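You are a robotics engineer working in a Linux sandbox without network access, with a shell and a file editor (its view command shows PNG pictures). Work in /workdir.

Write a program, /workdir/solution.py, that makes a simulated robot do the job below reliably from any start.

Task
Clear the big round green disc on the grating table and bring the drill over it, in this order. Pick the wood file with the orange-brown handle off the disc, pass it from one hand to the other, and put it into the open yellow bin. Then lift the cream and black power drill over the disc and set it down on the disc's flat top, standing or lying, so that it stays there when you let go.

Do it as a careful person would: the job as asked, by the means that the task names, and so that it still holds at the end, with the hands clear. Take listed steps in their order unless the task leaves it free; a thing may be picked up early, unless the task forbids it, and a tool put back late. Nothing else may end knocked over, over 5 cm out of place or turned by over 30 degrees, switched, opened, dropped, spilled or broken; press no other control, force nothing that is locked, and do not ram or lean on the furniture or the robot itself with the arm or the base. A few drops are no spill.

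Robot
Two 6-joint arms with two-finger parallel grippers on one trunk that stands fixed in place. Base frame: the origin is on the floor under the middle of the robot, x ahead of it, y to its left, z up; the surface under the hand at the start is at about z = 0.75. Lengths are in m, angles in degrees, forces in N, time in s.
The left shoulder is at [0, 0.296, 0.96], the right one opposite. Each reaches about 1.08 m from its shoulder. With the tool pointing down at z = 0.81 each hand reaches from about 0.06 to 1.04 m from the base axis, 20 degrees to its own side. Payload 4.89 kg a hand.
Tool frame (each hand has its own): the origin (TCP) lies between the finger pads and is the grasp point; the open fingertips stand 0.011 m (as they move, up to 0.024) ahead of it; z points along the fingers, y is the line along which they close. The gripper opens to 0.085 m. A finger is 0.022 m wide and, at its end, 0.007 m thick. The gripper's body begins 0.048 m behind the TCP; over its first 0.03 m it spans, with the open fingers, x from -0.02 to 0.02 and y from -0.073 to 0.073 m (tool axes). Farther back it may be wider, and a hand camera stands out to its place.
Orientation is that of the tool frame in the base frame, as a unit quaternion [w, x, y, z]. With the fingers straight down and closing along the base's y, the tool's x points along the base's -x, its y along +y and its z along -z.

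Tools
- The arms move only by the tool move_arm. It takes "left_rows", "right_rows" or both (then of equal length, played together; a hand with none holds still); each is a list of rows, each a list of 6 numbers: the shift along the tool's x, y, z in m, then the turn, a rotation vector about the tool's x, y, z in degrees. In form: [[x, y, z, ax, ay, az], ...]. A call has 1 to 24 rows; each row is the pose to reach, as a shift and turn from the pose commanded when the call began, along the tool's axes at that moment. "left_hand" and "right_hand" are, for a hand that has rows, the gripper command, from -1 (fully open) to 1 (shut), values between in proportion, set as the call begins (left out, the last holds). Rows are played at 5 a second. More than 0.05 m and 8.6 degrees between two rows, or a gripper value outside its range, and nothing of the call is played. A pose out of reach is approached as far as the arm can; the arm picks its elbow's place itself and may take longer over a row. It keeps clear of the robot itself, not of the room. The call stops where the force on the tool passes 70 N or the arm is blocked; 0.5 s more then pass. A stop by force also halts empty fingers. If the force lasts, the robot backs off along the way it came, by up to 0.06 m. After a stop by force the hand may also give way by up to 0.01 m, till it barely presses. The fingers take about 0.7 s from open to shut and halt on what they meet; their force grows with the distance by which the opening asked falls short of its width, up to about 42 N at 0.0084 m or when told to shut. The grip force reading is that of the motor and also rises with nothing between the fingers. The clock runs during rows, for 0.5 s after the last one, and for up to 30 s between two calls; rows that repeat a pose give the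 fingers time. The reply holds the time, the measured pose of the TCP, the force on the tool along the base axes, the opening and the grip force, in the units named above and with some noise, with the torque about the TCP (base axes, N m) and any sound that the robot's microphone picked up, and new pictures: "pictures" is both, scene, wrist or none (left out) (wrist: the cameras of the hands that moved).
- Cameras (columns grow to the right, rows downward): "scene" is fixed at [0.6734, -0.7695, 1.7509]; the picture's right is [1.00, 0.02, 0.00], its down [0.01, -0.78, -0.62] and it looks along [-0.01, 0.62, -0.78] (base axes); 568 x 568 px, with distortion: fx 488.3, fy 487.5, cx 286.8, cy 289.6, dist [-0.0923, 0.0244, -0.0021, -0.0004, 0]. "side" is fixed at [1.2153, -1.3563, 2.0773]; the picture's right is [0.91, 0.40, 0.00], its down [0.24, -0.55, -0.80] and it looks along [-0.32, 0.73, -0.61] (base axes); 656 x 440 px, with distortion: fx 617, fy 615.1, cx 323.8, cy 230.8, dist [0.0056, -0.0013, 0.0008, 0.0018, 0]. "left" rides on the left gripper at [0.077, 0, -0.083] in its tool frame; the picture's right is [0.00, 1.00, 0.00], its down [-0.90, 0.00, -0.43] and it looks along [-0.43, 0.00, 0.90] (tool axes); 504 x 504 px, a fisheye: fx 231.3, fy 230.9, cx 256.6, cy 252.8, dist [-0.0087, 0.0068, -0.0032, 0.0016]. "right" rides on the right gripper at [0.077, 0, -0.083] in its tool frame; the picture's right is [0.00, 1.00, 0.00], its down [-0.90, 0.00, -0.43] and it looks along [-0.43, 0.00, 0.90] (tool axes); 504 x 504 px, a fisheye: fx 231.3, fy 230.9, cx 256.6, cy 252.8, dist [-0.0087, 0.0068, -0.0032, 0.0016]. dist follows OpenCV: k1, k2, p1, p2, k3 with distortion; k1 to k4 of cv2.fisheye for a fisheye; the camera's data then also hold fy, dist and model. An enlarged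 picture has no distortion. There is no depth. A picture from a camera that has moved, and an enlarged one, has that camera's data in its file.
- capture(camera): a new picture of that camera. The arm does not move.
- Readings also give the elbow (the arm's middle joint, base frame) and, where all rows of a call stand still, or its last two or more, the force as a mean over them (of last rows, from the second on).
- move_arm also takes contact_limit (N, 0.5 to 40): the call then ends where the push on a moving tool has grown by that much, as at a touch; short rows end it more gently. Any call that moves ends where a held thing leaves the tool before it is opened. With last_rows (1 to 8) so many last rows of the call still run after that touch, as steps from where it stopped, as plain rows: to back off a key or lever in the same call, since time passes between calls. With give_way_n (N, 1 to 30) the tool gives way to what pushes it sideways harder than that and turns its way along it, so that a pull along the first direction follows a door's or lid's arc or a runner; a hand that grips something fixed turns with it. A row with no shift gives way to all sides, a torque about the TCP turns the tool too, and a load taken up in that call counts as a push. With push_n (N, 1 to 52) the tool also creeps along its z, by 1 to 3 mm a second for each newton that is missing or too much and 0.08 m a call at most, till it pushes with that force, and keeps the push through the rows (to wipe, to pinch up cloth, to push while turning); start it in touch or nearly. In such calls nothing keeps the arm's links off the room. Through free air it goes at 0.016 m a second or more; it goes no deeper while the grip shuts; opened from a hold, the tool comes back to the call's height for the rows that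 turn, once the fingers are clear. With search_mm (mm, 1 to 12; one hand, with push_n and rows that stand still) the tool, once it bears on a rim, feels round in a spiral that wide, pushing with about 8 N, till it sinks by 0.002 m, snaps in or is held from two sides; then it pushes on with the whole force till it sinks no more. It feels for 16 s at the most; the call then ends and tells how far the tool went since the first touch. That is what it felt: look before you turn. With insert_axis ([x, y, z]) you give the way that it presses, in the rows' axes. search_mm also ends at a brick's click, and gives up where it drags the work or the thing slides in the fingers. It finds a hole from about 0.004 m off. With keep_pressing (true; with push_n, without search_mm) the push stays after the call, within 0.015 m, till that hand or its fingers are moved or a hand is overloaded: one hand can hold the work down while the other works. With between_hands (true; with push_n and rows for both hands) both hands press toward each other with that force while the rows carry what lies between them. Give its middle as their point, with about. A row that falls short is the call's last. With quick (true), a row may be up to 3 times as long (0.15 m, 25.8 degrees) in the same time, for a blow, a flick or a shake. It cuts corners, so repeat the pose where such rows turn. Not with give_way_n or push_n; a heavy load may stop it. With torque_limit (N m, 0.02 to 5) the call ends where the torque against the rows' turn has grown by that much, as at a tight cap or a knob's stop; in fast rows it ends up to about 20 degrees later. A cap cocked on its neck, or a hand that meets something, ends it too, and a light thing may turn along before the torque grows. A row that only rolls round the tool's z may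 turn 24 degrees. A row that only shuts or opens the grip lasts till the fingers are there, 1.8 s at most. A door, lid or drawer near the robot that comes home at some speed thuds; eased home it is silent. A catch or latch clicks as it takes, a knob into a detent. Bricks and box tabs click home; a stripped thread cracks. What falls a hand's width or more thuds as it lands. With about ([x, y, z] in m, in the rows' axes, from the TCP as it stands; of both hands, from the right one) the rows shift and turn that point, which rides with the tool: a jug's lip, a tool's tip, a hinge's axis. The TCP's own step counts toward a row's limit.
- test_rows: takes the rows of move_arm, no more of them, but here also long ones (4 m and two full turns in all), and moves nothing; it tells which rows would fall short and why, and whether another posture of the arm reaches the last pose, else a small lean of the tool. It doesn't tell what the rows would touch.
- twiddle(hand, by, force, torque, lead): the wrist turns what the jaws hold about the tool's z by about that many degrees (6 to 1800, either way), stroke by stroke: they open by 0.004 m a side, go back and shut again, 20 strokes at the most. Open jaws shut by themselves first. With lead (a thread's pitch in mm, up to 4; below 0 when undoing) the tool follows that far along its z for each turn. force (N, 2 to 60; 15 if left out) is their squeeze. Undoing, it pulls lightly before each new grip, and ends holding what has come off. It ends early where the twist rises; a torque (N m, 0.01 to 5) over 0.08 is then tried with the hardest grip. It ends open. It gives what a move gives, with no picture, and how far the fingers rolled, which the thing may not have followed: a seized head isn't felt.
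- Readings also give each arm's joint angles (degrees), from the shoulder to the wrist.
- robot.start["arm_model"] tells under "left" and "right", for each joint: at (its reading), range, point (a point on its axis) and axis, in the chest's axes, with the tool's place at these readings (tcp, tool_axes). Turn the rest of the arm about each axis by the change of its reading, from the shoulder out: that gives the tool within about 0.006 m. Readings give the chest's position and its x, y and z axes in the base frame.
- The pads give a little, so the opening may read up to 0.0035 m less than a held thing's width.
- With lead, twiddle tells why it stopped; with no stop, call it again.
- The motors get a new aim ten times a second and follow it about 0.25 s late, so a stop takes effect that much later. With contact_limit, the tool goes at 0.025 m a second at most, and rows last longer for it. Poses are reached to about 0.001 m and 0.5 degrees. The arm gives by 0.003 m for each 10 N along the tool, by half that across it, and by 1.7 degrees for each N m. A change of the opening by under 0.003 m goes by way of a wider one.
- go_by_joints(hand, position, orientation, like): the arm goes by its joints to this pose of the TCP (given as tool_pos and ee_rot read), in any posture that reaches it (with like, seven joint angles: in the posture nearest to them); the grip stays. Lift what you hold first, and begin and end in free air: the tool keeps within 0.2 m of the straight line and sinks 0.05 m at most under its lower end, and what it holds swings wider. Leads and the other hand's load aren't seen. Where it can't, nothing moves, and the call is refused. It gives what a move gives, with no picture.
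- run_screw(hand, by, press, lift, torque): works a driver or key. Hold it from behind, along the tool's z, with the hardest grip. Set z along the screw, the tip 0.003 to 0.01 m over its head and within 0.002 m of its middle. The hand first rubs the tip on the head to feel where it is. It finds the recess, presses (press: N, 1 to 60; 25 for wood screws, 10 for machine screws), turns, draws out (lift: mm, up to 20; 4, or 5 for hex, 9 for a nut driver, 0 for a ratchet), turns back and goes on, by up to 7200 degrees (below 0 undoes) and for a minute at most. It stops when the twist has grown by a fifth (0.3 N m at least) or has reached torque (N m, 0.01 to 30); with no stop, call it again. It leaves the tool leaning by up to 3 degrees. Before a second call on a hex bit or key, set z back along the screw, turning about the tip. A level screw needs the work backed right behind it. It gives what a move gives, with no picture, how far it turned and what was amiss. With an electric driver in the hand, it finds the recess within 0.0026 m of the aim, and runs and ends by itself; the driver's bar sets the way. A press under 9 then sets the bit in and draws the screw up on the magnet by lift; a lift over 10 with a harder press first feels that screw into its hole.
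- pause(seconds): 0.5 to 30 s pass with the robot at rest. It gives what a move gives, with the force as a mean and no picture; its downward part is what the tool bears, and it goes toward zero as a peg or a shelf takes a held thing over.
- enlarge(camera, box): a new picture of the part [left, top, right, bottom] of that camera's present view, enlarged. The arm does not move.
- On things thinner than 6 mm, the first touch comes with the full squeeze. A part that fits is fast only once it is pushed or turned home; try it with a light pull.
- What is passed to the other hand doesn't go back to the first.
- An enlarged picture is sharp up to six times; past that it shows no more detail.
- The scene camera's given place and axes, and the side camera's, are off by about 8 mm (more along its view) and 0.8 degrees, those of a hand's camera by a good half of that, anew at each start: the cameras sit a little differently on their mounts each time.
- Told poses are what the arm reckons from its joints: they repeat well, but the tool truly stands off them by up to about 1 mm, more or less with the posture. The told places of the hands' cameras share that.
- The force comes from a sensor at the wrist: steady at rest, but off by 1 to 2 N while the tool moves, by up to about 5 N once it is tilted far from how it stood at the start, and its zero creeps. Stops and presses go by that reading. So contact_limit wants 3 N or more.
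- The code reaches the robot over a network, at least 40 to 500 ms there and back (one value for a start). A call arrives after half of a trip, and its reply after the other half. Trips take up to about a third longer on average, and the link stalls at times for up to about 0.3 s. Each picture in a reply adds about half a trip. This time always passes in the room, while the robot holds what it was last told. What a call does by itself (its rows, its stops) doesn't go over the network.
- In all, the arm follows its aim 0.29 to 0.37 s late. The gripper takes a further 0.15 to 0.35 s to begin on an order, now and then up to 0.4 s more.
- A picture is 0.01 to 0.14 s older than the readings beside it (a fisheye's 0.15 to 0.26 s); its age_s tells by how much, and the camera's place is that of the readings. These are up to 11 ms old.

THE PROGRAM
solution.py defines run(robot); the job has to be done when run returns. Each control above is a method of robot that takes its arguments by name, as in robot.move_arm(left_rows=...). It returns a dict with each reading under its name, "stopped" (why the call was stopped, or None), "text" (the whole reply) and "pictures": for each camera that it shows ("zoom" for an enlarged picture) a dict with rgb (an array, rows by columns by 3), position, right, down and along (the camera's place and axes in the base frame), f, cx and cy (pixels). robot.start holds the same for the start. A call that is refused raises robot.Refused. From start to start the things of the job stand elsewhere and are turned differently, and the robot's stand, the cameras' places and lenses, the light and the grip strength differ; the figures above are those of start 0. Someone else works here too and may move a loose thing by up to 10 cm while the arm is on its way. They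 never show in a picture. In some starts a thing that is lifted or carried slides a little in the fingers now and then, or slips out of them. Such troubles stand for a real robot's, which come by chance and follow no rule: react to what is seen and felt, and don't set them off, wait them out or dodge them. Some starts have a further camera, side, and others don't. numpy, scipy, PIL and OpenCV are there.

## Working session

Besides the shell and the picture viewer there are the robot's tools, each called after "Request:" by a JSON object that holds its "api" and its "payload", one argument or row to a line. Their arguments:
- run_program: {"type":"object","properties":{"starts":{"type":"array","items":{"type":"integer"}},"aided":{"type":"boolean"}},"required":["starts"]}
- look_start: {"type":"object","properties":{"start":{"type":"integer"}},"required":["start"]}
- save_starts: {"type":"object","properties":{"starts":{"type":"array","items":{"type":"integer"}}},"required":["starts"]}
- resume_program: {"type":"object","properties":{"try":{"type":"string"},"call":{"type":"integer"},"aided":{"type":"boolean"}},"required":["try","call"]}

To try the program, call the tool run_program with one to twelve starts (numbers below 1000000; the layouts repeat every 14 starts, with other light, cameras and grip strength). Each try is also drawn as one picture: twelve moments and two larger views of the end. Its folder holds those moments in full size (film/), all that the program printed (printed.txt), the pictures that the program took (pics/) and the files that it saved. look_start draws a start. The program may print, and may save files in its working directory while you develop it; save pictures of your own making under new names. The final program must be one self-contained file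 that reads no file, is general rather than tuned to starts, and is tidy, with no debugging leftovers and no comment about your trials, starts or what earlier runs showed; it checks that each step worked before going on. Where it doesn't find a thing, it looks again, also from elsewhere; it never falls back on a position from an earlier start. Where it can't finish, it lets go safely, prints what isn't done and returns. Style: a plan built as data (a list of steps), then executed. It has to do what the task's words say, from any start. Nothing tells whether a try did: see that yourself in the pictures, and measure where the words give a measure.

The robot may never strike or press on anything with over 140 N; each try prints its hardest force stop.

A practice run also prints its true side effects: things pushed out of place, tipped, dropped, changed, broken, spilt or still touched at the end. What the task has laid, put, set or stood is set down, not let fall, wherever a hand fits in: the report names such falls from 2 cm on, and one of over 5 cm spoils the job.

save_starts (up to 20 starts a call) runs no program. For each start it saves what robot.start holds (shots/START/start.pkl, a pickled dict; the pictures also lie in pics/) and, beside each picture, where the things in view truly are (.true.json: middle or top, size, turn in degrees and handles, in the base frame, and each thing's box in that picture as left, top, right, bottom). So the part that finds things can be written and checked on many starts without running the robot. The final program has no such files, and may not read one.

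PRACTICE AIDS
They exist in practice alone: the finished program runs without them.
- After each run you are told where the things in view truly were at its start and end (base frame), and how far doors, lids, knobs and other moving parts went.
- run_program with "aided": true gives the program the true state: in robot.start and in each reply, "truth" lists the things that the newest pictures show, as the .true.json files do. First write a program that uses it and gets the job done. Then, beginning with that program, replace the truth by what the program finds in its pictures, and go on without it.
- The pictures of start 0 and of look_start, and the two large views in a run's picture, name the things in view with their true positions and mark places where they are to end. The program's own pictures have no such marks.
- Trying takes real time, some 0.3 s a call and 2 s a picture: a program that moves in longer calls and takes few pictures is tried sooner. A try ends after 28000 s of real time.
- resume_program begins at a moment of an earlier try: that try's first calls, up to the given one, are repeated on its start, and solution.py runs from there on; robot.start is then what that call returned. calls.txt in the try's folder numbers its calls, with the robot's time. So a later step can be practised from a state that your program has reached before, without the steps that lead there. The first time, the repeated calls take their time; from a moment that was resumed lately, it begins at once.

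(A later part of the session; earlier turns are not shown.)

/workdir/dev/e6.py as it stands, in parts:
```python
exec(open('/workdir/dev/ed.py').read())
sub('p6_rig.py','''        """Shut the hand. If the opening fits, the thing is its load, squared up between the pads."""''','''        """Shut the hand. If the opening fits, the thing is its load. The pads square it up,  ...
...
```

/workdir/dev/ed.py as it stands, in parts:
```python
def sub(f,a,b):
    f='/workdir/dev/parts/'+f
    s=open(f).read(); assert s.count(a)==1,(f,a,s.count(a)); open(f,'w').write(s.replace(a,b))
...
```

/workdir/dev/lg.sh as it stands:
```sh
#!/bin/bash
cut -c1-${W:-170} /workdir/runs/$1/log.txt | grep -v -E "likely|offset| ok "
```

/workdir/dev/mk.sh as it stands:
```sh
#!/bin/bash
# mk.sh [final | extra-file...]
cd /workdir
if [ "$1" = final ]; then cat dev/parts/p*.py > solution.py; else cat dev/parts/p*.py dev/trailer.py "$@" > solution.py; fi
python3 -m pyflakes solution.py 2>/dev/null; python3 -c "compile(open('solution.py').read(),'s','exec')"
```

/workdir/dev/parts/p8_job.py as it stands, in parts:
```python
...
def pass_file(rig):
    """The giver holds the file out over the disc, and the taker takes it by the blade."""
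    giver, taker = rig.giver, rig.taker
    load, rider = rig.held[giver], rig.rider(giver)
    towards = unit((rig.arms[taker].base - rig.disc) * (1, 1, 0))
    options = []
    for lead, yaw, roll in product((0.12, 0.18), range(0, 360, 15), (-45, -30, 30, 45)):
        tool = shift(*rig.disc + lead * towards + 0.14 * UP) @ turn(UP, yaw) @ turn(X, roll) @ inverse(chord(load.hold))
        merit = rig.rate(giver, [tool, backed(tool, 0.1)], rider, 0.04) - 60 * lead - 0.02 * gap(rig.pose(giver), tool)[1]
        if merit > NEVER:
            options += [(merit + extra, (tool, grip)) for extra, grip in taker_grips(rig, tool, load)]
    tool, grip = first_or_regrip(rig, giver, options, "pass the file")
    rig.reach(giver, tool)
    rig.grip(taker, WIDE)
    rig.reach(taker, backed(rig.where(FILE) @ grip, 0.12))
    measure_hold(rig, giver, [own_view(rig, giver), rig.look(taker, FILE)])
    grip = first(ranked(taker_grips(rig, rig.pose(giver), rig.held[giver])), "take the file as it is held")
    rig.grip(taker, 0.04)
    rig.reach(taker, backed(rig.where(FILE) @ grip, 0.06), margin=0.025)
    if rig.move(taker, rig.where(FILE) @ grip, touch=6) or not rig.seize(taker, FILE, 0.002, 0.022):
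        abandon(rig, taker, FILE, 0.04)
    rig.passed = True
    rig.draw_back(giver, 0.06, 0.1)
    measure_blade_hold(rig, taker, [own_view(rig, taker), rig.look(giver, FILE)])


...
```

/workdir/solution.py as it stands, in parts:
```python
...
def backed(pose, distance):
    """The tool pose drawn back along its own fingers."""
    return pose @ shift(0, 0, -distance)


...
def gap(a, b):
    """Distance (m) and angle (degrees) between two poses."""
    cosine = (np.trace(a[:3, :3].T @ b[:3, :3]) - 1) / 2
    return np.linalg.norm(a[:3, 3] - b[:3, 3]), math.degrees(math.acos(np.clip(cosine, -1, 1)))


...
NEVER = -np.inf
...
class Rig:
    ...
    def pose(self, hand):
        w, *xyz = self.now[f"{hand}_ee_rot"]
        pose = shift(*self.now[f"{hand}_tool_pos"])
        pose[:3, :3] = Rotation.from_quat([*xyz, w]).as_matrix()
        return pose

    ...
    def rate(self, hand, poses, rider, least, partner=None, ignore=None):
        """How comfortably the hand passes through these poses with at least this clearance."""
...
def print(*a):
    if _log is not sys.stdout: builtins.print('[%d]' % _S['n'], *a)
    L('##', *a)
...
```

```bash
cd /workdir; cat dev/parts/p3_view.py dev/parts/p4_things.py dev/parts/p5_find.py
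```

```text
# ---------------------------------------------------------------- pictures

class View:
    """A picture with its camera, and with what may stand before the thing that is looked at:
    some spheres (`blind`) and the bin, given by its pose."""

    def __init__(self, picture, offset, gains, blind, bin_pose):
        self.rgb = (np.asarray(picture["rgb"]) * gains).astype(np.float32)
        self.position = np.asarray(picture["position"], float) + offset
        self.axes = np.array([picture["right"], picture["down"], picture["along"]], float)
        self.focal = np.array([picture["f"], picture.get("fy", picture["f"])])
        self.centre = np.array([picture["cx"], picture["cy"]])
        self.fisheye = picture.get("model") == "fisheye"
        self.dist = np.asarray(picture.get("dist", np.zeros(5)), float)
        self.blind, self.bin_pose = blind, bin_pose

    def behind(self, *spheres):
        """The same view with more that stands in the way."""
        view = copy.copy(self)
        view.blind = np.vstack([self.blind, *spheres])
        return view

    def _bend(self, plane):
        """Distort normalised picture coordinates."""
        k = self.dist
        a, b = plane[..., 0], plane[..., 1]
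        r2 = a * a + b * b
        if self.fisheye:
            return plane * (1 + r2 * (k[0] + r2 * (k[1] + r2 * (k[2] + r2 * k[3]))))[..., None]
        skew = np.stack([2 * k[2] * a * b + k[3] * (r2 + 2 * a * a),
                         2 * k[3] * a * b + k[2] * (r2 + 2 * b * b)], -1)
        return plane * (1 + r2 * (k[0] + r2 * (k[1] + r2 * k[4])))[..., None] + skew

    def project(self, points):
        """Pixels of points, and which of them lie in the picture."""
        local = (np.asarray(points, float) - self.position) @ self.axes.T
        across = np.hypot(local[..., 0], local[..., 1]) + 1e-12
        angle = np.arctan2(across, local[..., 2])
        widest = 1.07 if self.fisheye else 0.85
        spread = np.minimum(angle, 1.3) if self.fisheye else np.tan(np.minimum(angle, widest))
        pixels = self._bend(local[..., :2] * (spread / across)[..., None]) * self.focal + self.centre
        size = np.array(self.rgb.shape[1::-1])
        return pixels, (angle < widest) & ((pixels > 1) & (pixels < size - 2)).all(-1)

    def rays(self, pixels):
        bent = (np.asarray(pixels, float) - self.centre) / self.focal
        plane = bent
        for _ in range(8):
            plane = plane + bent - self._bend(plane)
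        r = np.linalg.norm(plane, axis=-1, keepdims=True) + 1e-12
        angle = r if self.fisheye else np.arctan(r)
        return np.concatenate([plane / r * np.sin(angle), np.cos(angle)], -1) @ self.axes

    def on_level(self, pixels, height):
        """Where the rays through these pixels meet a level plane."""
        rays = self.rays(pixels)
        return self.position + rays * (height - self.position[2]) / np.minimum(rays[..., 2:], -0.05)

    def hidden(self, points, depth=np.inf):
        """Which directions are covered by blind spheres that lie nearer than this depth."""
        rays = unit(points - self.position)
        hit = np.zeros(rays.shape[:-1], bool)
        for *centre, radius in self.blind:
            towards = centre - self.position
            if radius < np.linalg.norm(towards) < depth + radius:
                hit |= rays @ towards > math.sqrt(towards @ towards - radius ** 2)
        return hit

    def walled_off(self, points, body):
        """In which directions a wall of the bin stands before a body, given by points all over it."""
        if self.bin_pose is None or not len(body):
            return False
        rays, towards = unit(points - self.position), body - self.position
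        depths = np.linalg.norm(towards, axis=1)[(rays @ unit(towards).T).argmax(-1)]
        eye = carry(inverse(self.bin_pose), self.position)
        return box_depth(eye, rays @ self.bin_pose[:3, :3], BIN_BOXES[:-1]) < depths - 0.015

    def sample(self, image, points):
        """Values of a picture-sized image at a 2-D array of points, and where they are seen."""
        pixels, inside = self.project(points)
        return cv2.remap(image, pixels.astype(np.float32), None, cv2.INTER_LINEAR), inside


def hand_outline(opening):
    """Spheres, in the tool frame, that cover the fingers and the palm in a picture."""
    _, tip = finger_state(opening)
    linkage = hand_spheres(opening)[5:] + (0, 0, 0, 0.003)
    parts = [linkage[linkage[:, 0] < 0.05], beads((0, -0.025, -0.073), (0, 0.025, -0.073), 0.028, 5)]
    for side in (-1, 1):
        y = opening / 2
        parts.append(beads((0, side * (y + 0.006), tip - 0.006), (0, side * (y + 0.012), tip - 0.045), 0.010, 6))
        parts.append(beads((0.014, side * (y + 0.012), tip - 0.05), (0.014, side * 0.013, -0.077), 0.010, 8))
        parts.append(beads((0, side * (y + 0.02), tip - 0.055), (0, side * 0.045, -0.075), 0.018, 4))
    return np.vstack(parts)


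def camera_offset(view, tool, opening):
    """How far a hand's camera sits from its told place (tool axes), from the edges of its
    fingertips against a bright ground. None if they don't stand out."""
    _, tip = finger_state(opening)
    inner, outer = [], []
    for side in (-1, 1):
        y = side * opening / 2
        for a, b, out in (((-0.007, y, tip), (0.007, y, tip), (0, 0, 0.0013)),
                          ((-0.011, y, tip - 0.016), (-0.011, y, tip - 0.004), (-0.0013, 0, 0))):
            inner.append(np.linspace(a, b, 10) - out)
            outer.append(np.linspace(a, b, 10) + out)
    inner, outer = np.vstack(inner), np.vstack(outer)
    grey = cv2.GaussianBlur(view.rgb.mean(2), (0, 0), 0.8)

    def contrast(offsets):
        dark, light = (view.sample(grey, carry(tool, edge - offsets[:, None]))[0] for edge in (inner, outer))
        step = (light - dark) / (np.abs(light - dark) + light + 20) * 2
        return step.reshape(len(offsets), 4, -1).mean(2)

    best = np.zeros(3)
    for reach, count in ((0.02, 29), (0.0016, 9), (0.0004, 9)):
        grid = np.linspace(-reach, reach, count)
        offsets = best + np.stack(np.meshgrid(grid, grid, grid), -1).reshape(-1, 3)
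        edges = contrast(offsets)
        top = (edges.mean(1) + 0.3 * edges.min(1)).argmax()
        best = offsets[top]
    return best if edges[top].min() > 0.2 else None


# ---------------------------------------------------------------- the things of the job

TABLE, DISC_TOP = 0.75, 0.997
DISC_COLOUR = np.array([0.82, 1.0, 1.01])
WARM, YELLOW, CREAM, BLACK, PLAIN = range(1, 6)


def disc_distance(points):
    """Distance to the disc of points taken from the middle of its top."""
    radius, height = np.hypot(points[..., 0], points[..., 1]), points[..., 2]
    return np.maximum.reduce([height, radius - 0.338, 0.68 * (radius - 0.268) + 0.73 * height])


def block(low, high):
    return np.array(list(product(*zip(low, high))))


def barrel(*rings, height=0.0, sides=12, tall=1.0):
    """Corners of a faceted body along x, from (x, half width) pairs."""
    angles = (np.arange(sides) + 0.5) * 2 * math.pi / sides
    ring = np.column_stack([0 * angles, np.cos(angles), tall * np.sin(angles)]) / math.cos(math.pi / sides)
    return np.vstack([ring * radius + (x, 0, height) for x, radius in rings])


class Thing:
    """A rigid thing.

    pieces: (colour, corners) of its convex parts. telling: how much each colour counts in
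    recognising it; the first is searched for, at the points `marks`. spheres or boxes: its body,
    for clearance. rests: roughly how it is turned when at rest; none if it rests at any roll about x.
    """

    def __init__(self, name, pieces, telling, marks, mass_centre, rests=(np.eye(4),), spheres=(), boxes=None):
        self.name, self.telling, self.marks, self.mass_centre = name, telling, marks, mass_centre
        self.spheres, self.boxes = np.vstack([np.zeros((0, 4)), *spheres]), boxes
        self.colours = [colour for colour, _ in pieces]
        self.corners = np.vstack([corners for _, corners in pieces])
        ends = np.cumsum([0] + [len(corners) for _, corners in pieces])
        self.slices = [slice(a, b) for a, b in zip(ends, ends[1:])]
        self.middles = np.array([corners.mean(0) for _, corners in pieces])
        self.round = not rests
        self.rests = [self.settled(rest) for rest in rests or [np.eye(4)]]

    def middle(self, pose):
        return carry(pose, self.mass_centre)

    def lowest(self, pose):
        corners = carry(pose, self.corners)
        return corners[corners[:, 2].argmin()]

    def rested(self, pose, height):
        return raised(pose, height - self.lowest(pose)[2])

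    def settled(self, pose):
        """The pose on a level surface at height 0 into which it would rock from this one."""
        def rocked(angles):
            return self.rested(turn(X, angles[0]) @ turn(Y, angles[1]) @ pose, 0)
        return rocked(nearest_best(lambda angles: self.middle(rocked(angles))[2], 2, 1.0))

    def levelling(self, pose):
        """Axis and angle of the least turn after which it could rest on a level."""
        ups = [pose[:3, :3] @ rest[2, :3] for rest in self.rests]
        if self.round:
            ups = [frame(UP, x=UP, z=pose[:3, :3] @ self.rests[0][0, :3])[:3, 0]]
        return min((tilt_between(up, UP) for up in ups), key=lambda tilt: tilt[1])

    def levelled(self, pose, height):
        return self.rested(about(self.middle(pose), turn(*self.levelling(pose))) @ pose, height)

    def moved(self, a, b):
        return np.linalg.norm(carry(a, self.corners) - carry(b, self.corners), axis=1).max()

    def distance(self, pose, points):
        local = carry(inverse(pose), points)
        return sphere_distance(local, self.spheres) if self.boxes is None else box_distance(local, self.boxes)


# The file: x along the handle from its butt, z across the blade's flats. The blade dips a little.
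FERRULE = 0.12
BLADE = shift(FERRULE, 0, -0.001) @ turn(Y, 4.1)
FILE_TIP = carry(BLADE, (0.125, 0, 0))
FILE = Thing("file", [
    (WARM, barrel((0, 0.007), (0.008, 0.013), (0.06, 0.0136), (0.101, 0.01), (0.105, 0.0088), sides=8)),
    (PLAIN, barrel((0.105, 0.0086), (0.118, 0.0086))),
    (BLACK, carry(BLADE, block((0, -0.0087, -0.0025), (0.125, 0.0087, 0.0025)))),
], telling={WARM: 0.8, BLACK: 0.2}, marks=[(0.05, 0, 0)], mass_centre=(0.13, 0, 0), rests=(), spheres=[
    beads((0.0135, 0, 0), (0.07, 0, 0), 0.0148, 5), beads((0.085, 0, 0), (0.11, 0, 0), 0.012, 3),
    *(placed(BLADE, beads((0, y, 0), (0.122, y, 0), 0.003, 8)) for y in (-0.006, 0.006))])

# The bin: on its base, y from the low front lip to the back wall. The last box is its floor.
BIN_FLOOR, BIN_RIM, BIN_INSIDE = 0.006, 0.125, (0.142, 0.225)
BIN_BOXES = np.array([[(-0.075, -0.1175, 0), (-0.071, 0.1175, BIN_RIM)],
                      [(0.071, -0.1175, 0), (0.075, 0.1175, BIN_RIM)],
                      [(-0.075, 0.1125, 0), (0.075, 0.1175, BIN_RIM)],
                      [(-0.075, 0.1025, 0.109), (0.075, 0.1175, BIN_RIM)],
                      [(-0.075, -0.1175, 0), (0.075, -0.1125, 0.072)],
                      [(-0.075, -0.1175, 0), (0.075, 0.1175, BIN_FLOOR)]])
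# After a fall, the file may also lean on something or lie across the bin.
FILE_LEANS = [raised(FILE.rests[0], BIN_RIM), *(FILE.rested(turn(Y, slope), 0) for slope in (-60, -35, 35, 60))]
BIN = Thing("bin", [(YELLOW, block(*box)) for box in BIN_BOXES], telling={YELLOW: 1.0},
            marks=[(0, 0, 0.09)], mass_centre=(0, 0, 0.05), boxes=BIN_BOXES)

# The drill: standing on its battery, x towards the bit. Switch, trigger and catch are red.
# It can also lie on either side, or be tipped forward over its toe onto the bit.
DRILL_AXIS, DRILL_TOE, DRILL_WEIGHT = 0.198, (0.075, 0, 0), 17.5
DRILL = Thing("drill", [
    (CREAM, barrel((-0.047, 0.026), (-0.02, 0.029), (0.035, 0.029), (0.055, 0.028),
                   height=DRILL_AXIS, tall=1.1)),
    (BLACK, barrel((-0.076, 0.019), (-0.047, 0.026), height=DRILL_AXIS, tall=1.1)),
    (PLAIN, barrel((0.055, 0.027), (0.078, 0.027), height=DRILL_AXIS)),
    (BLACK, barrel((0.078, 0.025), (0.098, 0.025), height=DRILL_AXIS)),
    (BLACK, barrel((0.098, 0.021), (0.135, 0.021), (0.147, 0.012), height=DRILL_AXIS)),
    (PLAIN, barrel((0.147, 0.003), (0.218, 0.003), height=DRILL_AXIS, sides=4)),
    (WARM, block((0.007, -0.009, 0.229), (0.025, 0.009, 0.238))),
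    (WARM, block((0.022, -0.008, 0.135), (0.04, 0.008, 0.16))),
    (BLACK, block((-0.028, -0.016, 0.075), (0.02, 0.016, 0.168))),
    (CREAM, np.vstack([block((-0.035, -0.035, 0.05), (0.07, 0.035, 0.062)),
                       block((-0.03, -0.025, 0.062), (0.055, 0.025, 0.075))])),
    (BLACK, block((-0.04, -0.037, 0), (0.075, 0.037, 0.05))),
    (WARM, block((0.075, -0.014, 0.03), (0.079, 0.014, 0.044))),
], telling={WARM: 0.3, CREAM: 0.45, BLACK: 0.25},
    marks=[(0.016, 0, 0.235), (0.031, 0, 0.148), (0.077, 0, 0.037)],
    mass_centre=(0.022, 0, 0.12), rests=(np.eye(4), turn(X, 90), turn(X, -90), turn(Y, 53)), spheres=[
    beads((-0.047, 0, DRILL_AXIS), (0.07, 0, DRILL_AXIS), 0.031, 7),
    beads((0.09, 0, DRILL_AXIS), (0.13, 0, DRILL_AXIS), 0.023, 3),
    beads((0.15, 0, DRILL_AXIS), (0.217, 0, DRILL_AXIS), 0.005, 8),
    beads((-0.005, 0, 0.08), (0, 0, 0.16), 0.024, 5),
    *(beads((-0.018, y, 0.026), (0.053, y, 0.026), 0.027, 3) for y in (-0.014, 0.014))])


# ---------------------------------------------------------------- finding things in pictures

RECOGNISED = 0.7
STILL_THERE = {FILE: 0.4, BIN: 0.6, DRILL: 0.6}
GRID = 0.004
GROUND = np.dstack(np.meshgrid(np.arange(0.1, 1.5, GRID), np.arange(-1.1, 1.1, GRID)))

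# Ways in which a thing may be off its expected pose: shifts along, then turns about, x, y and z.
ON_LEVEL, IN_JAWS, BUT_ROLL, ANY_WAY = (0, 1, 5), (0, 2, 4), (0, 1, 2, 4, 5), (0, 1, 2, 3, 4, 5)

Match = namedtuple("Match", "pose agreement shown")


def disc_votes(view):
    """For each place on GROUND, how much the view shows the disc's two rims round a smooth top."""
    span = np.arange(-90, 91) * GRID
    spoke = span[None] + 1j * span[:, None]
    inside = (np.abs(spoke) < 0.21) / np.sum(np.abs(spoke) < 0.21)
    votes = 0
    for radius, height in ((0.245, DISC_TOP), (0.325, 0.93)):
        points = np.dstack([GROUND, np.full(GROUND.shape[:2], height)])
        flat, seen = view.sample(np.log(view.rgb.mean(2) + 20), points)
        slope = cv2.Sobel(flat, -1, 1, 0) + 1j * cv2.Sobel(flat, -1, 0, 1)
        edges = slope ** 2 / (np.abs(slope) ** 2 + 0.02) * (seen & ~view.hidden(points))
        ring = (np.abs(np.abs(spoke) - radius) < 0.012) * np.exp(2j * np.angle(spoke))
        ring /= np.abs(ring).sum()
        votes += cv2.filter2D(edges.real, -1, ring.real) + cv2.filter2D(edges.imag, -1, ring.imag)
        votes -= 0.3 * cv2.filter2D(np.abs(edges), -1, inside)
    return votes


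def colour_gains(view, disc):
    """Factors for red, green and blue that take out a colour cast, as the disc's top shows it."""
    span = np.linspace(-0.15, 0.15, 30)
    points = disc + np.dstack([*np.meshgrid(span, span), np.zeros((30, 30))])
    rgb, inside = view.sample(view.rgb, points)
    seen = inside & ~view.hidden(points)
    gains = DISC_COLOUR / np.median(rgb[seen], 0) if seen.mean() > 0.25 else np.ones(3)
    return gains / gains.mean()


def colour_maps(rgb):
    """For each colour of the things, how well each pixel matches it (0 to 1)."""
    red, green, blue = cv2.split(rgb)
    light = red + green + blue
    total = light + 60
    bright = light / (np.percentile(light[::4, ::4], 85) + 1)
    yellowness = (np.minimum(red, green) - blue - 0.5 * np.maximum(red - green, 0)) / total
    maps = np.zeros((PLAIN + 1, *light.shape), np.float32)
    maps[WARM] = ramp((red - green) / total, 0.0, 0.07) * ramp(yellowness, 0.11, 0.06)
    maps[YELLOW] = ramp(yellowness, 0.04, 0.12)
    maps[CREAM] = (ramp((green - red) / total, 0.085, 0.055) * ramp(bright, 0.40, 0.60)
                   * ramp((red - blue) / total, 0.08, 0.04))
    # In the bin, the blade shows as a streak that is darker or less yellow than its surroundings.
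    patch = np.ones((len(light) // 8,) * 2, np.uint8)
    around, in_bin = (cv2.morphologyEx(each, cv2.MORPH_CLOSE, patch) for each in (total, maps[YELLOW]))
    streak = np.maximum(1 - maps[YELLOW], ramp(total / around, 0.94, 0.86)) * (1 - maps[WARM])
    maps[BLACK] = np.maximum(ramp(bright, 0.58, 0.36) * ramp((red - blue) / total, 0.09, 0.04), in_bin * streak)
    return maps


class Window:
    """A small undistorted picture of a thing's surroundings, to compare drawn poses with."""

    # For each colour: what a pixel counts, and the match at which it speaks neither way.
    WEIGHT = np.array([0, 2.0, 1.0, 0.6, 0.6, 0], np.float32)[:, None, None]
    EVEN = np.array([0, 0.4, 0.4, 0.75, 0.65, 0], np.float32)[:, None, None]

    def __init__(self, view, thing, pose, margin, size):
        self.thing, self.eye, self.size = thing, view.position, size
        corners = carry(pose, thing.corners) - self.eye
        rays, depths = unit(corners), np.linalg.norm(corners, axis=1)
        end = rays[(rays @ rays.mean(0)).argmin()]
        along = unit(end + rays[(rays @ end).argmin()])
        self.axes = (frame((0, 0, 0), x=end, z=along) @ turn(UP, 35))[:3, :3]
        spread = np.arccos(np.clip(rays @ along, -1, 1)) + margin / depths
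        self.focal = size / 2 / math.tan(min(spread.max(), 1.1))
        grid = (np.arange(size) - size / 2) / self.focal
        points = self.eye + np.dstack([*np.meshgrid(grid, grid), np.ones((size, size))]) @ self.axes.T
        self.rgb, inside = view.sample(view.rgb, points)
        coarse = points[1::4, 1::4]
        hidden = view.hidden(coarse, depths.max()) | view.walled_off(coarse, carry(pose, thing.spheres[:, :3]))
        self.seen = inside & ~hidden.repeat(4, 0).repeat(4, 1)
        self.maps = colour_maps(self.rgb)
        self.area = (view.focal[0] / self.focal) ** 2 * (1 + grid ** 2 + grid[:, None] ** 2) ** -1.5
        self.evidence = ((self.maps - self.EVEN) * self.WEIGHT * self.area * self.seen).ravel()

    def draw(self, pose):
        """The thing's colours as they would appear at this pose."""
        local = (carry(pose, self.thing.corners) - self.eye) @ self.axes
        pixels = local[:, :2] / np.maximum(local[:, 2:], 0.02) * self.focal + self.size / 2
        pixels = np.round(np.clip(pixels, -2000, 2000) * 16).astype(np.int32)
        depths = np.linalg.norm(carry(pose, self.thing.middles) - self.eye, axis=1)
        drawing = np.zeros((self.size, self.size), np.uint8)
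        for piece in np.argsort(-depths):
            outline = cv2.convexHull(pixels[self.thing.slices[piece]])
            cv2.fillConvexPoly(drawing, outline, self.thing.colours[piece], shift=4)
        return drawing

    def score(self, pose):
        drawing = self.draw(pose).ravel()
        drawn = np.flatnonzero(drawing > 0)
        return self.evidence[drawing[drawn].astype(int) * drawing.size + drawn].sum()

    def pixels(self, pose):
        return self.area[(self.draw(pose) > 0) & self.seen].sum()

    def shown(self, pose):
        """How much of the thing's telling colours nothing hides."""
        drawing = self.draw(pose)
        return sum(weight * np.sum((drawing == colour) & self.seen) / (np.sum(drawing == colour) + 1)
                   for colour, weight in self.thing.telling.items())

    def tally(self, pose):
        """For each telling colour: the pixels that agree, and those that could have."""
        drawing, counts = self.draw(pose), []
        for colour in self.thing.telling:
            expected, match = (drawing == colour) & self.seen, self.maps[colour] * self.area
            possible = self.area[expected].sum()
            if colour in (WARM, YELLOW):
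                reach = 2 * int(0.12 * math.sqrt(expected.sum()) + 2) + 1
                near = cv2.dilate(expected.astype(np.uint8), np.ones((reach, reach))) > 0
                possible += match[near & (drawing == 0) & self.seen].sum()
            counts.append((match[expected].sum(), possible))
        return np.array(counts)


def refine(thing, views, pose, freedom=ON_LEVEL, pivot=None, reach=0.03, firmness=0):
    """The pose within about this reach that best explains the views, with its agreement (0 to 1).
    `freedom` is taken in the frame `pivot`, else in the room's axes at the thing's middle.
    `firmness` is the share of the score that each metre away from the given pose has to earn."""
    pivot = shift(*thing.middle(pose)) if pivot is None else pivot
    expected = carry(pose, thing.middles)

    def moved(steps):
        twist = np.zeros(6)
        twist[list(freedom)] = steps * reach
        return pivot @ shift(*twist[:3]) @ turn(twist[3:], 500 * np.linalg.norm(twist[3:])) @ start

    def cost(steps):
        candidate = moved(steps)
        score = np.dot(weights, [window.score(candidate) for window in windows])
        return abs(score) * firmness * np.linalg.norm(carry(candidate, thing.middles) - expected, axis=1).mean() - score

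    for size in (160, 380):
        windows = [Window(view, thing, pose, reach + 0.01, size) for view in views]
        weights = [(window.pixels(pose) + 200) ** -0.5 for window in windows]
        start = inverse(pivot) @ pose
        pose = moved(nearest_best(cost, len(freedom), -0.2, nearest_best(cost, len(freedom), 0.5)))
        reach /= 3.5
    agreeing, possible = sum(weight * window.tally(pose) for weight, window in zip(weights, windows)).T
    agreement = np.dot(agreeing / (possible + 4 * max(weights)), list(thing.telling.values()))
    return Match(pose, agreement, max(window.shown(pose) for window in windows))


def refine_leaning(thing, views, pose, reach):
    """As refine, for a thing that needn't lie level. It takes views from more than one place."""
    return refine(thing, views, pose, BUT_ROLL if thing.round else ANY_WAY, pose @ shift(*thing.mass_centre), reach)


def blobs(view, colour, least=6):
    """Pixel centres of the picture's patches of one colour, the largest first."""
    mask = (colour_maps(view.rgb)[colour] > 0.7).astype(np.uint8)
    _, _, stats, centres = cv2.connectedComponentsWithStats(mask)
    order = 1 + np.argsort(-stats[1:, cv2.CC_STAT_AREA])
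    return [centres[i] for i in order if stats[i, cv2.CC_STAT_AREA] >= least]


def search(thing, view, disc, rests):
    """Matches for the thing resting in one of these ways, on the table or on the disc."""
    guesses = []
    patches = blobs(view, next(iter(thing.telling)))[:25]
    for pixel, height, rest, mark in product(patches, (TABLE, DISC_TOP), rests, thing.marks):
        mark = carry(rest, mark)
        spot = view.on_level(pixel, height + mark[2])
        on_disc = np.linalg.norm((spot - disc)[:2]) < 0.28
        if on_disc != (height == DISC_TOP) or spot[0] < 0.35 or np.linalg.norm(spot[:2]) > 1.2:
            continue
        poses = [shift(*spot) @ turn(UP, yaw) @ shift(*-mark) @ rest for yaw in range(0, 360, 12)]
        window = Window(view, thing, poses[0], 0.15, 200)
        scores = np.array([window.score(pose) for pose in poses])
        peaks = (scores >= np.roll(scores, 1)) & (scores > np.roll(scores, -1))
        guesses += [(scores[i], poses[i]) for i in np.flatnonzero(peaks)]
    guesses.sort(key=lambda guess: -guess[0])
    return [refine(thing, [view], pose) for _, pose in guesses[:10]]
```

```bash
cd /workdir; ls runs/017_start58; ls runs/017_start58/film; cat runs/017_start58/printed.txt | tail -30; sed -n 85,150p runs/017_start58/calls.txt | cut -c1-160
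```

```text
calls.txt
film
film.png
log.txt
pics
printed.txt
rec.pkl
solution.py
00_0s.png
01_22s.png
02_32s.png
03_63s.png
04_86s.png
05_113s.png
06_141s.png
07_182s.png
08_235s.png
09_279s.png
10_332s.png
11_419s.png
[89] Setback in 'set the drill on the disc': the drill slipped out of the right hand
[150] Done: the file is in the bin and the drill is on the disc.
85 202.8 s capture
86 206.0 s move_arm
87 209.3 s move_arm
88 213.0 s move_arm
89 215.1 s move_arm
90 218.6 s move_arm
91 221.4 s pause
92 225.6 s move_arm
93 229.4 s move_arm
94 229.6 s capture
95 235.3 s move_arm
96 235.6 s capture
97 238.1 s capture
98 238.6 s capture
99 239.0 s capture
100 239.4 s capture
101 250.5 s move_arm
102 250.8 s capture
103 257.0 s move_arm
104 260.7 s move_arm
105 264.5 s move_arm
106 264.8 s capture
107 274.8 s move_arm
108 275.2 s capture
109 279.2 s move_arm
110 279.5 s capture
111 282.4 s move_arm
112 282.7 s capture
113 285.8 s move_arm
114 290.4 s move_arm
115 295.0 s move_arm
116 299.5 s move_arm
117 307.8 s move_arm
118 311.6 s move_arm
119 313.7 s move_arm
120 318.9 s move_arm
121 319.2 s capture
122 319.6 s capture
123 322.6 s move_arm
124 324.2 s move_arm
125 326.0 s move_arm
126 327.8 s move_arm
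127 331.8 s move_arm
128 334.7 s move_arm
129 335.0 s capture
130 340.9 s move_arm
131 344.6 s move_arm
132 348.4 s move_arm
133 348.6 s capture
134 352.6 s move_arm
135 352.8 s capture
136 355.7 s move_arm
137 356.0 s capture
138 359.2 s move_arm
139 361.5 s move_arm
140 378.5 s move_arm
141 384.4 s move_arm
142 388.1 s move_arm
143 393.9 s move_arm
144 394.2 s capture
145 394.7 s capture
146 396.7 s move_arm
147 401.4 s move_arm
148 404.4 s move_arm
149 404.7 s capture
150 410.6 s move_arm
```

```bash
cd /workdir; cat dev/trailer.py; cat dev/drop.py; cat dev/k_drill.py dev/k_bin.py
```

```text
# ================= development logging
import builtins, pickle, sys, time, traceback
np.set_printoptions(precision=3, suppress=True, linewidth=200)
_log = open('log.txt', 'w') if not globals().get('OFFLINE') else sys.stdout
_S = {'n': 0, 'rig': None, 'rec': []}
def L(*a): builtins.print('[%d %.0f]' % (_S['n'], _S['rig'].now['clock'] if _S['rig'] else 0), *a, file=_log, flush=True)
def print(*a):
    if _log is not sys.stdout: builtins.print('[%d]' % _S['n'], *a)
    L('##', *a)
def P(T): return '%s %s' % (T[:3, 3].round(4).tolist(), Rotation.from_matrix(T[:3, :3]).as_euler('xyz', degrees=True).round(1).tolist())
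class _Proxy:
    def __init__(s, robot, replay=(), hook=None):
        s.r, s.Refused, s.replay, s.hook = robot, robot.Refused, list(replay), hook
        s.start = s.replay.pop(0)[2] if s.replay else robot.start
        s.f = open('rec.pkl', 'wb') if not globals().get('OFFLINE') else None
        s.save('start', {}, s.start)
    def save(s, name, kw, r):
        if s.f: pickle.dump((name, kw, dict(r)), s.f); s.f.flush()
    def __getattr__(s, name):
        def f(**kw):
            if s.replay:
                n, k, r = s.replay.pop(0)
                if n != name: L('REPLAY MISMATCH', n, name)
            else:
                r = (s.hook and s.hook(s, name, kw)) or getattr(s.r, name)(**kw)
                for t in r.get('truth') or ():
                    if 'centre' in t: _S.setdefault('truth', {})[t['name']] = t
            _S['n'] += 1; s.save(name, kw, r)
            extra = [l for l in r['text'].split('\n') if l.startswith(('heard', 'stopped'))]
            if extra: L('  >>', [e[:90] for e in extra], [(r[h + '_contact_force'], r[h + '_grip_width']) for h in HANDS if h + '_rows' in kw])
            return r
        return f
def _wrap(name, after):
    f = globals()[name]
    def g(*a, **k):
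        try: r = f(*a, **k)
        except Setback:
            after(None, *a); raise
        after(r, *a); return r
    globals()[name] = g
_refine = refine
def refine(thing, views, pose, *a, **k):
    m = _refine(thing, views, pose, *a, **k); _S['rec'].append((m, pose))
    if k.get('firmness') == 5: L(' detector %.2f moved %.1f' % (m.agreement, 1000 * thing.moved(m.pose, pose)))
    return m
def _rc(r, rig, thing, view):
    m, p = _S['rec'][-1]; L(' recheck', thing.name, 'agr %.2f shown %.2f moved %.1f' % (m.agreement, m.shown, 1000 * thing.moved(m.pose, p)), P(m.pose))
_wrap('still_there', _rc)
def _mh(r, rig, hand, views, *a):
    h = rig.held[hand]; ms = [m for m, p in _S['rec'] if np.allclose(m.pose, rig.where(h.thing), atol=1e-6)]
    L(' hold', hand, h.thing.name, 'agr %.2f' % ms[-1].agreement if ms else 'KEPT', P(h.hold), 'w', rig.opening(hand)); _S['rec'].clear()
_wrap('measure_hold', _mh)
_wrap('likely', lambda r, rig, thing, views, *a: L(' likely', thing.name, len(views), [('%.2f/%.2f' % (m.agreement, m.shown), thing.middle(m.pose).round(3).tolist(), round(math.degrees(math.atan2(m.pose[1, 0], m.pose[0, 0])))) for m in (r or [])[:3]]))
_wrap('from_two_sides', lambda r, rig, thing, *a: r and L(' two sides', ['%.2f' % m.agreement for m in r], '%.2f' % r[0].shown, P(r[0].pose)))
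_wrap('camera_offset', lambda r, *a: L(' offset', None if r is None else (1000 * r).round(1)))
def _found(r, rig, thing):
    t = _S.get('truth', {}).get({FILE: 'wood file', BIN: 'parts bin', DRILL: 'power drill'}[thing])
    if thing in rig.lying and _S['n'] > 36 and t:
        L(' found' if thing not in rig.missing else ' NOT found', thing.name, carry(rig.lying[thing], {FILE: (0.1225, 0, 0), BIN: (0, 0, 0.062), DRILL: (0, 0, 0.138)}[thing]).round(3).tolist(), 'truth', t['centre'], t['yaw'], t['tilt'], t['foot_top_z'])
_wrap('find', _found)
def _step(st):
    def act(rig):
        _S['rig'] = rig; _S['step'] = st.name; t = time.process_time(); L('STEP', st.name)
        st.action(rig); L('  ok cpu %.1f' % (time.process_time() - t), *(['disc', rig.disc] if st.action is find_disc else []))
    return st._replace(action=act)
PLAN[:] = [_step(s) for s in PLAN]
_run = run
def _load(f, n):
    out = []
    with open(f, 'rb') as h:
        while len(out) <= n:
            try: out.append(pickle.load(h))
            except EOFError: break
    return out
def run(robot):
    try: _run(_Proxy(robot, _load(*globals()['RESUME']) if globals().get('RESUME') else (), globals().get('HOOK')))
    except Exception:
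        L(traceback.format_exc()); raise

import random
_R = random.Random()
_T = {'left': DROPS[:]}
def HOOK(proxy, name, kw):
    """DROPS: list of (thing, test(rig, pose of thing)) -> open the fingers at the first row that passes"""
    rig = _S['rig']
    if name != 'move_arm' or not _T['left'] or rig is None: return None
    h = 'left' if 'left_rows' in kw else 'right'
    thing, test = _T['left'][0]
    if rig.holder(thing) != h or h + '_hand' in kw: return None
    rows = kw[h + '_rows']
    for i, r in enumerate(rows):
        p = rig.pose(h) @ shift(*r[:3]) @ turn(r[3:], np.linalg.norm(r[3:])) @ rig.held[h].hold
        if test(rig, p):
            _T['left'].pop(0); L('  DROP', thing.name, P(p))
            proxy.r.move_arm(**{h + '_rows': rows[:i + 1]})
            if globals().get('TILT'):
                ax = rig.held[h].hold[:3, 0]; L('  TILT', TILT)
                proxy.r.move_arm(**{h + '_rows': [[0, 0, 0, *(ax * TILT * min(k, 4) / 4)] for k in range(1, 7)]})
            r = dict(proxy.r.move_arm(**{h + '_rows': [[0] * 6] * 5, h + '_hand': -1}))
            r['stopped'] = 'the held thing left the tool'
            return r

import random
_d = random.choice([0.06, 0.12, 0.2, -0.2, -0.12, -0.05])
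TILT = random.choice([0, 0, 20, -20])
DROPS = [(DRILL, lambda rig, p: p[2, 3] > TABLE + _d if _d > 0 else np.linalg.norm((DRILL.middle(p) - rig.disc)[:2]) < -_d)]

import random
_d = random.choice([0.03, 0.05, 0.07, 0.1, 0.14, 0.2])
DROPS = [(FILE, lambda rig, p: 'into the bin' in _S['step'] and np.linalg.norm((FILE.middle(p) - rig.lying[BIN][:3, 3])[:2]) < _d)]
```

View /workdir/runs/017_start58/film.png

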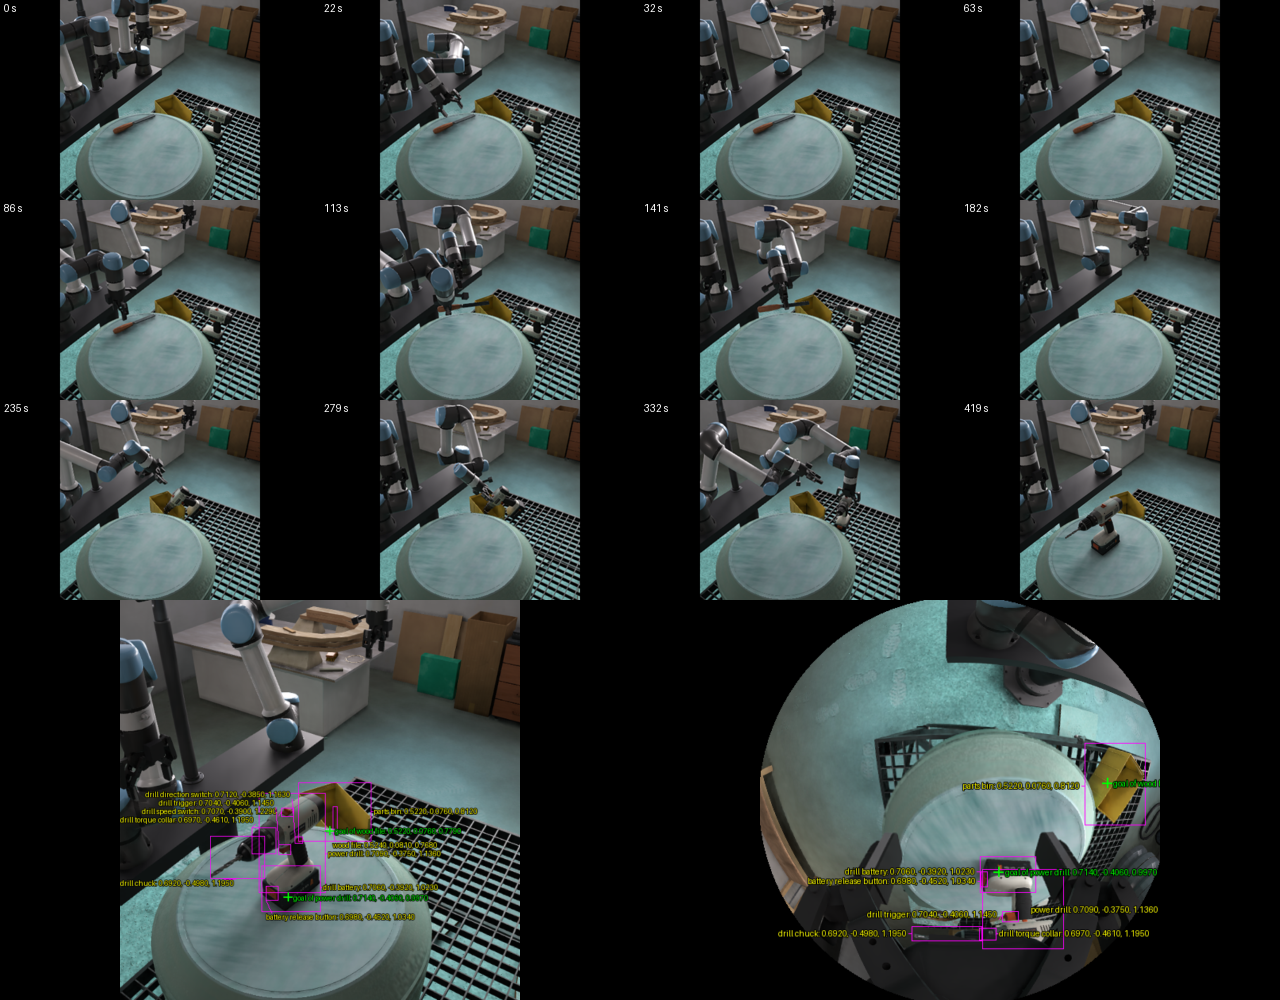

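```bash
cd /workdir; W=170 dev/lg.sh 017_start57 | sed -n '/set the drill/,$p'; echo; W=170 dev/lg.sh 017_start66
```

```text
[78 154] STEP set the drill on the disc
[83 170]  recheck drill agr 0.89 shown 1.00 moved 3.9 [0.9377, 0.0606, 0.75] [0.0, 0.0, -179.9]
[85 174]  recheck drill agr 0.87 shown 0.91 moved 3.6 [0.9371, 0.0595, 0.75] [0.0, 0.0, 178.9]
[87 176]  recheck drill agr 0.89 shown 0.87 moved 5.2 [0.9376, 0.0597, 0.75] [0.0, 0.0, -179.7]
[89 181]   DROP drill [0.8216, -0.0062, 0.9636] [-0.0, -0.1, 178.8]
[90 181]   >> ['heard: thud, click'] [([1.4, 1.2, 0.4], 0.0851)]
[91 192] ## Setback in 'set the drill on the disc': the drill slipped out of the right hand
[91 192] STEP find the bin, the file and the drill
[96 205]  two sides ['0.79', '0.80', '0.57', '0.38', '0.29'] 1.00 [0.7782, -0.0194, 0.8105] [0.0, 53.7, -173.0]
[96 205]  found drill [0.668, -0.033, 0.892] truth [0.665, -0.032, 0.894] -172.0 126 [0.778, 1.009]
[96 205] STEP set the drill on the disc
[100 220]  recheck drill agr 0.90 shown 1.00 moved 2.3 [0.7782, -0.0183, 0.8105] [0.0, 53.7, -173.2]
[102 224]  recheck drill agr 0.89 shown 1.00 moved 11.8 [0.7767, -0.0282, 0.8105] [0.0, 53.7, -176.2]
[104 226]  recheck drill agr 0.88 shown 0.98 moved 4.2 [0.7762, -0.0248, 0.8105] [0.0, 53.7, -174.7]
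[111 265]   >> ['stopped in row 5 (right hand): the force on the tool changed by as much as was asked; the '] [([-1.4, -0.3, -14.8], 0.0585)]
[115 275]  hold right drill agr 0.80 [0.0589, 0.0, 0.2078] [180.0, -8.4, 180.0] w 0.0585
[121 293]  recheck drill agr 0.87 shown 1.00 moved 16.5 [0.7222, -0.4338, 0.997] [0.0, -0.0, 95.0]
[121 293] STEP take the hands away
[122 298] ## Done: the file is in the bin and the drill is on the disc.

[0 0] STEP find the disc
[4 4] STEP check the cameras
[17 34] STEP find the bin, the file and the drill
[32 72]  two sides ['0.79', '0.79', '0.67', '0.69', '0.55', '0.58'] 1.00 [0.8883, 0.0585, 0.75] [0.0, 0.0, -178.8]
[38 85]  found file [0.614, -0.54, 1.01] truth [0.614, -0.538, 1.011] -156.0 5 [0.993, 1.029]
[38 85] STEP pick up the file
[40 90]  recheck file agr 0.94 shown 1.00 moved 1.2 [0.7255, -0.487, 1.011] [0.0, 0.4, -155.0]
[43 96]  recheck file agr 0.96 shown 0.95 moved 0.2 [0.7257, -0.4868, 1.011] [0.0, 0.4, -155.1]
[44 96]   >> ['stopped in row 6 (right hand): the force on the tool changed by as much as was asked; the '] [([0.7, 0.1, 0.4], 0.0552)]
[46 102]  recheck file agr 0.94 shown 0.91 moved 0.2 [0.7256, -0.4867, 1.011] [0.0, 0.4, -155.0]
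[48 105]   >> ['stopped in row 7 (right hand): the held thing left the tool; the commanded pose is now the'] [([0.2, -0.1, -1.0], 0.0)]
[49 111] ## Setback in 'pick up the file': the file slipped out of the right hand
[49 111] STEP find the bin, the file and the drill
[54 122]  two sides ['0.94', '0.94', '0.93', '0.94', '0.94', '0.94', '0.72', '0.72', '0.72', '0.72'] 1.00 [0.7256, -0.4889, 1.011] [0.0, 0.4, -155.4]
[54 122]  found file [0.614, -0.54, 1.01] truth [0.614, -0.538, 1.011] -156.0 5 [0.993, 1.029]
[54 122] STEP pick up the file
[56 128]  recheck file agr 0.95 shown 1.00 moved 1.6 [0.7261, -0.4874, 1.011] [-0.0, 0.4, -155.2]
[59 135]  recheck file agr 0.95 shown 0.94 moved 0.8 [0.7257, -0.4868, 1.011] [0.0, 0.4, -154.9]
[60 135]   >> ['stopped in row 6 (right hand): the force on the tool changed by as much as was asked; the '] [([0.1, 0.5, 0.2], 0.0552)]
[62 141]  recheck file agr 0.94 shown 0.91 moved 0.7 [0.7258, -0.4871, 1.011] [0.0, 0.4, -155.1]
[64 147] STEP pass the file
[69 161]  hold right file agr 0.83 [-0.0481, -0.0, 0.0069] [-180.0, -1.0, 0.0] w 0.0291
[77 180]  hold left file agr 0.93 [0.1357, -0.0076, -0.0043] [90.4, -5.2, 175.9] w 0.0048
[77 180] STEP put the file into the bin
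[80 190]   >> ['heard: thud', 'stopped in row 18 (left hand): the held thing left the tool; the commanded pose is now the'] [([0.8, 0.7, -0.7], 0.0)]
[81 197] ## Setback in 'put the file into the bin': the file slipped out of the left hand
[81 197] STEP find the bin, the file and the drill
[88 218]  two sides ['0.82', '0.81', '0.73', '0.73', '0.73', '0.76', '0.64', '0.64', '0.64'] 1.00 [0.5189, 0.2736, 0.7466] [-12.6, -31.5, -78.9]
[88 218]  found file [0.539, 0.171, 0.811] truth [0.537, 0.17, 0.817] -77.0 152 [0.749, 0.886]
[88 218] STEP set the drill on the disc
[90 227]  recheck drill agr 0.86 shown 1.00 moved 3.8 [0.8868, 0.0586, 0.75] [0.0, 0.0, -179.7]
[92 232]  recheck drill agr 0.86 shown 0.95 moved 3.0 [0.8868, 0.0586, 0.75] [0.0, 0.0, -178.9]
[94 235]  recheck drill agr 0.89 shown 0.87 moved 9.4 [0.888, 0.0577, 0.75] [0.0, 0.0, 178.5]
[97 247]   DROP drill [0.7633, -0.2264, 1.0519] [0.1, -0.1, 157.0]
[99 256] ## Setback in 'set the drill on the disc': the drill slipped out of the right hand
[99 256] STEP find the bin, the file and the drill
[104 271]  two sides ['0.78', '0.77', '0.79', '0.78'] 1.00 [0.7638, -0.2279, 0.997] [0.0, 0.0, 156.7]
[104 271]  found drill [0.764, -0.228, 1.135] truth [0.762, -0.227, 1.136] 156.0 180 [1.044, 1.227]
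[104 271] STEP set the drill on the disc
[107 282]  recheck drill agr 0.87 shown 1.00 moved 6.8 [0.7607, -0.2273, 0.997] [0.0, 0.0, 155.0]
[109 286]  recheck drill agr 0.85 shown 0.94 moved 6.6 [0.761, -0.2263, 0.997] [0.0, 0.0, 157.0]
[111 290]  recheck drill agr 0.88 shown 0.87 moved 1.1 [0.7619, -0.2269, 0.997] [0.0, 0.0, 157.0]
[115 300]   >> ['stopped in row 6 (right hand): the force on the tool changed by as much as was asked; the '] [([-1.7, -2.5, -12.9], 0.0584)]
[118 310]  hold right drill agr 0.82 [-0.0506, -0.0, 0.2004] [-180.0, 25.7, -180.0] w 0.0584
[124 323]  recheck drill agr 0.85 shown 1.00 moved 1.7 [0.7283, -0.4219, 0.997] [-0.0, 0.0, 141.5]
[124 323] STEP take the hands away
[128 341] ## Done: the file is in the bin and the drill is on the disc.
```

```bash
cd /workdir; dev/mk.sh final; awk 'length>120{print FILENAME": "FNR": "length}' dev/parts/*.py; python3 -m pyflakes --version; python3 - <<'E'
import ast,re,collections
src=open('solution.py').read()
t=ast.parse(src)
names=collections.Counter(re.findall(r'[A-Za-z_]\w*',src))
defs=[]
for n in ast.walk(t):
    if isinstance(n,(ast.FunctionDef,ast.ClassDef)): defs.append(n.name)
    if isinstance(n,ast.Name) and isinstance(n.ctx,ast.Store): defs.append(n.id)
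    if isinstance(n,ast.Attribute) and isinstance(n.ctx,ast.Store): defs.append(n.attr)
    if isinstance(n,ast.alias): defs.append(n.asname or n.name)
    if isinstance(n,ast.arg): defs.append(n.arg)
print([d for d in set(defs) if names[d]<2])
# per-function unused locals/args
for f in ast.walk(t):
    if isinstance(f,ast.FunctionDef):
        st={n.id for n in ast.walk(f) if isinstance(n,ast.Name) and isinstance(n.ctx,ast.Store)}|{a.arg for a in f.args.args}
        ld={n.id for n in ast.walk(f) if isinstance(n,ast.Name) and isinstance(n.ctx,ast.Load)}
        u=st-ld-{'_','self'}
        if u: print(f.name,u)
E
grep -n -i -E "start[s ]|trial|run [0-9]|earlier|debug|TODO" solution.py
```

```text
dev/parts/p8_job.py: 251: 122
['TIGHT', 'run']
135:    start = np.zeros(count) if start is None else start
136:    simplex = start + np.vstack([np.zeros(count), np.eye(count) * stride])
204:        start = np.eye(4)
657:        start = inverse(pivot) @ pose
838:        start = self.pose(hand)
856:        rider, start = self.rider(hand), self.pose(hand)
911:            start = self.pose(hand)
923:            aim = start @ shift(*np.array(shifts)[:, -1]) @ turn(turns[-1], np.linalg.norm(turns[-1]))
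1111:        if any(np.linalg.norm(spot - earlier) < 0.06 for earlier in visited):
python3.13: No module named pyflakes
```

```bash
cd /workdir; cp -r dev/parts dev/parts_bak4; python3 - <<'E'
exec(open('/workdir/dev/ed.py').read())
sub('p8_job.py','''        merit = rig.rate(giver, [tool, backed(tool, 0.1)], rider, 0.04) - 60 * lead - 0.02 * gap(rig.pose(giver), tool)[1]
        if merit > NEVER:
''','''        merit = rig.rate(giver, [tool, backed(tool, 0.1)], rider, 0.04)
        if merit > NEVER:
            merit -= 60 * lead + 0.02 * gap(rig.pose(giver), tool)[1]
''')
E
cat dev/ed.py; dev/mk.sh dev/k_bin.py dev/drop.py; tail -3 solution.py; (time python3 dev/mock.py 0 5 9) 2>&1 | grep -E "##|real|Error|Trace" | head
```

```text
def sub(f,a,b):
    f='/workdir/dev/parts/'+f
    s=open(f).read(); assert s.count(a)==1,(f,a,s.count(a)); open(f,'w').write(s.replace(a,b))
def cut(f,a,b,new):
    """replace from the start of a up to (not including) b"""
    f='/workdir/dev/parts/'+f
    s=open(f).read(); assert s.count(a)==1,(f,a,s.count(a)); i=s.index(a); j=s.index(b,i+1) if b else len(s); open(f,'w').write(s[:i]+new+s[j:])
            r = dict(proxy.r.move_arm(**{h + '_rows': [[0] * 6] * 5, h + '_hand': -1}))
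            r['stopped'] = 'the held thing left the tool'
            return r
real	0m27.330s
```

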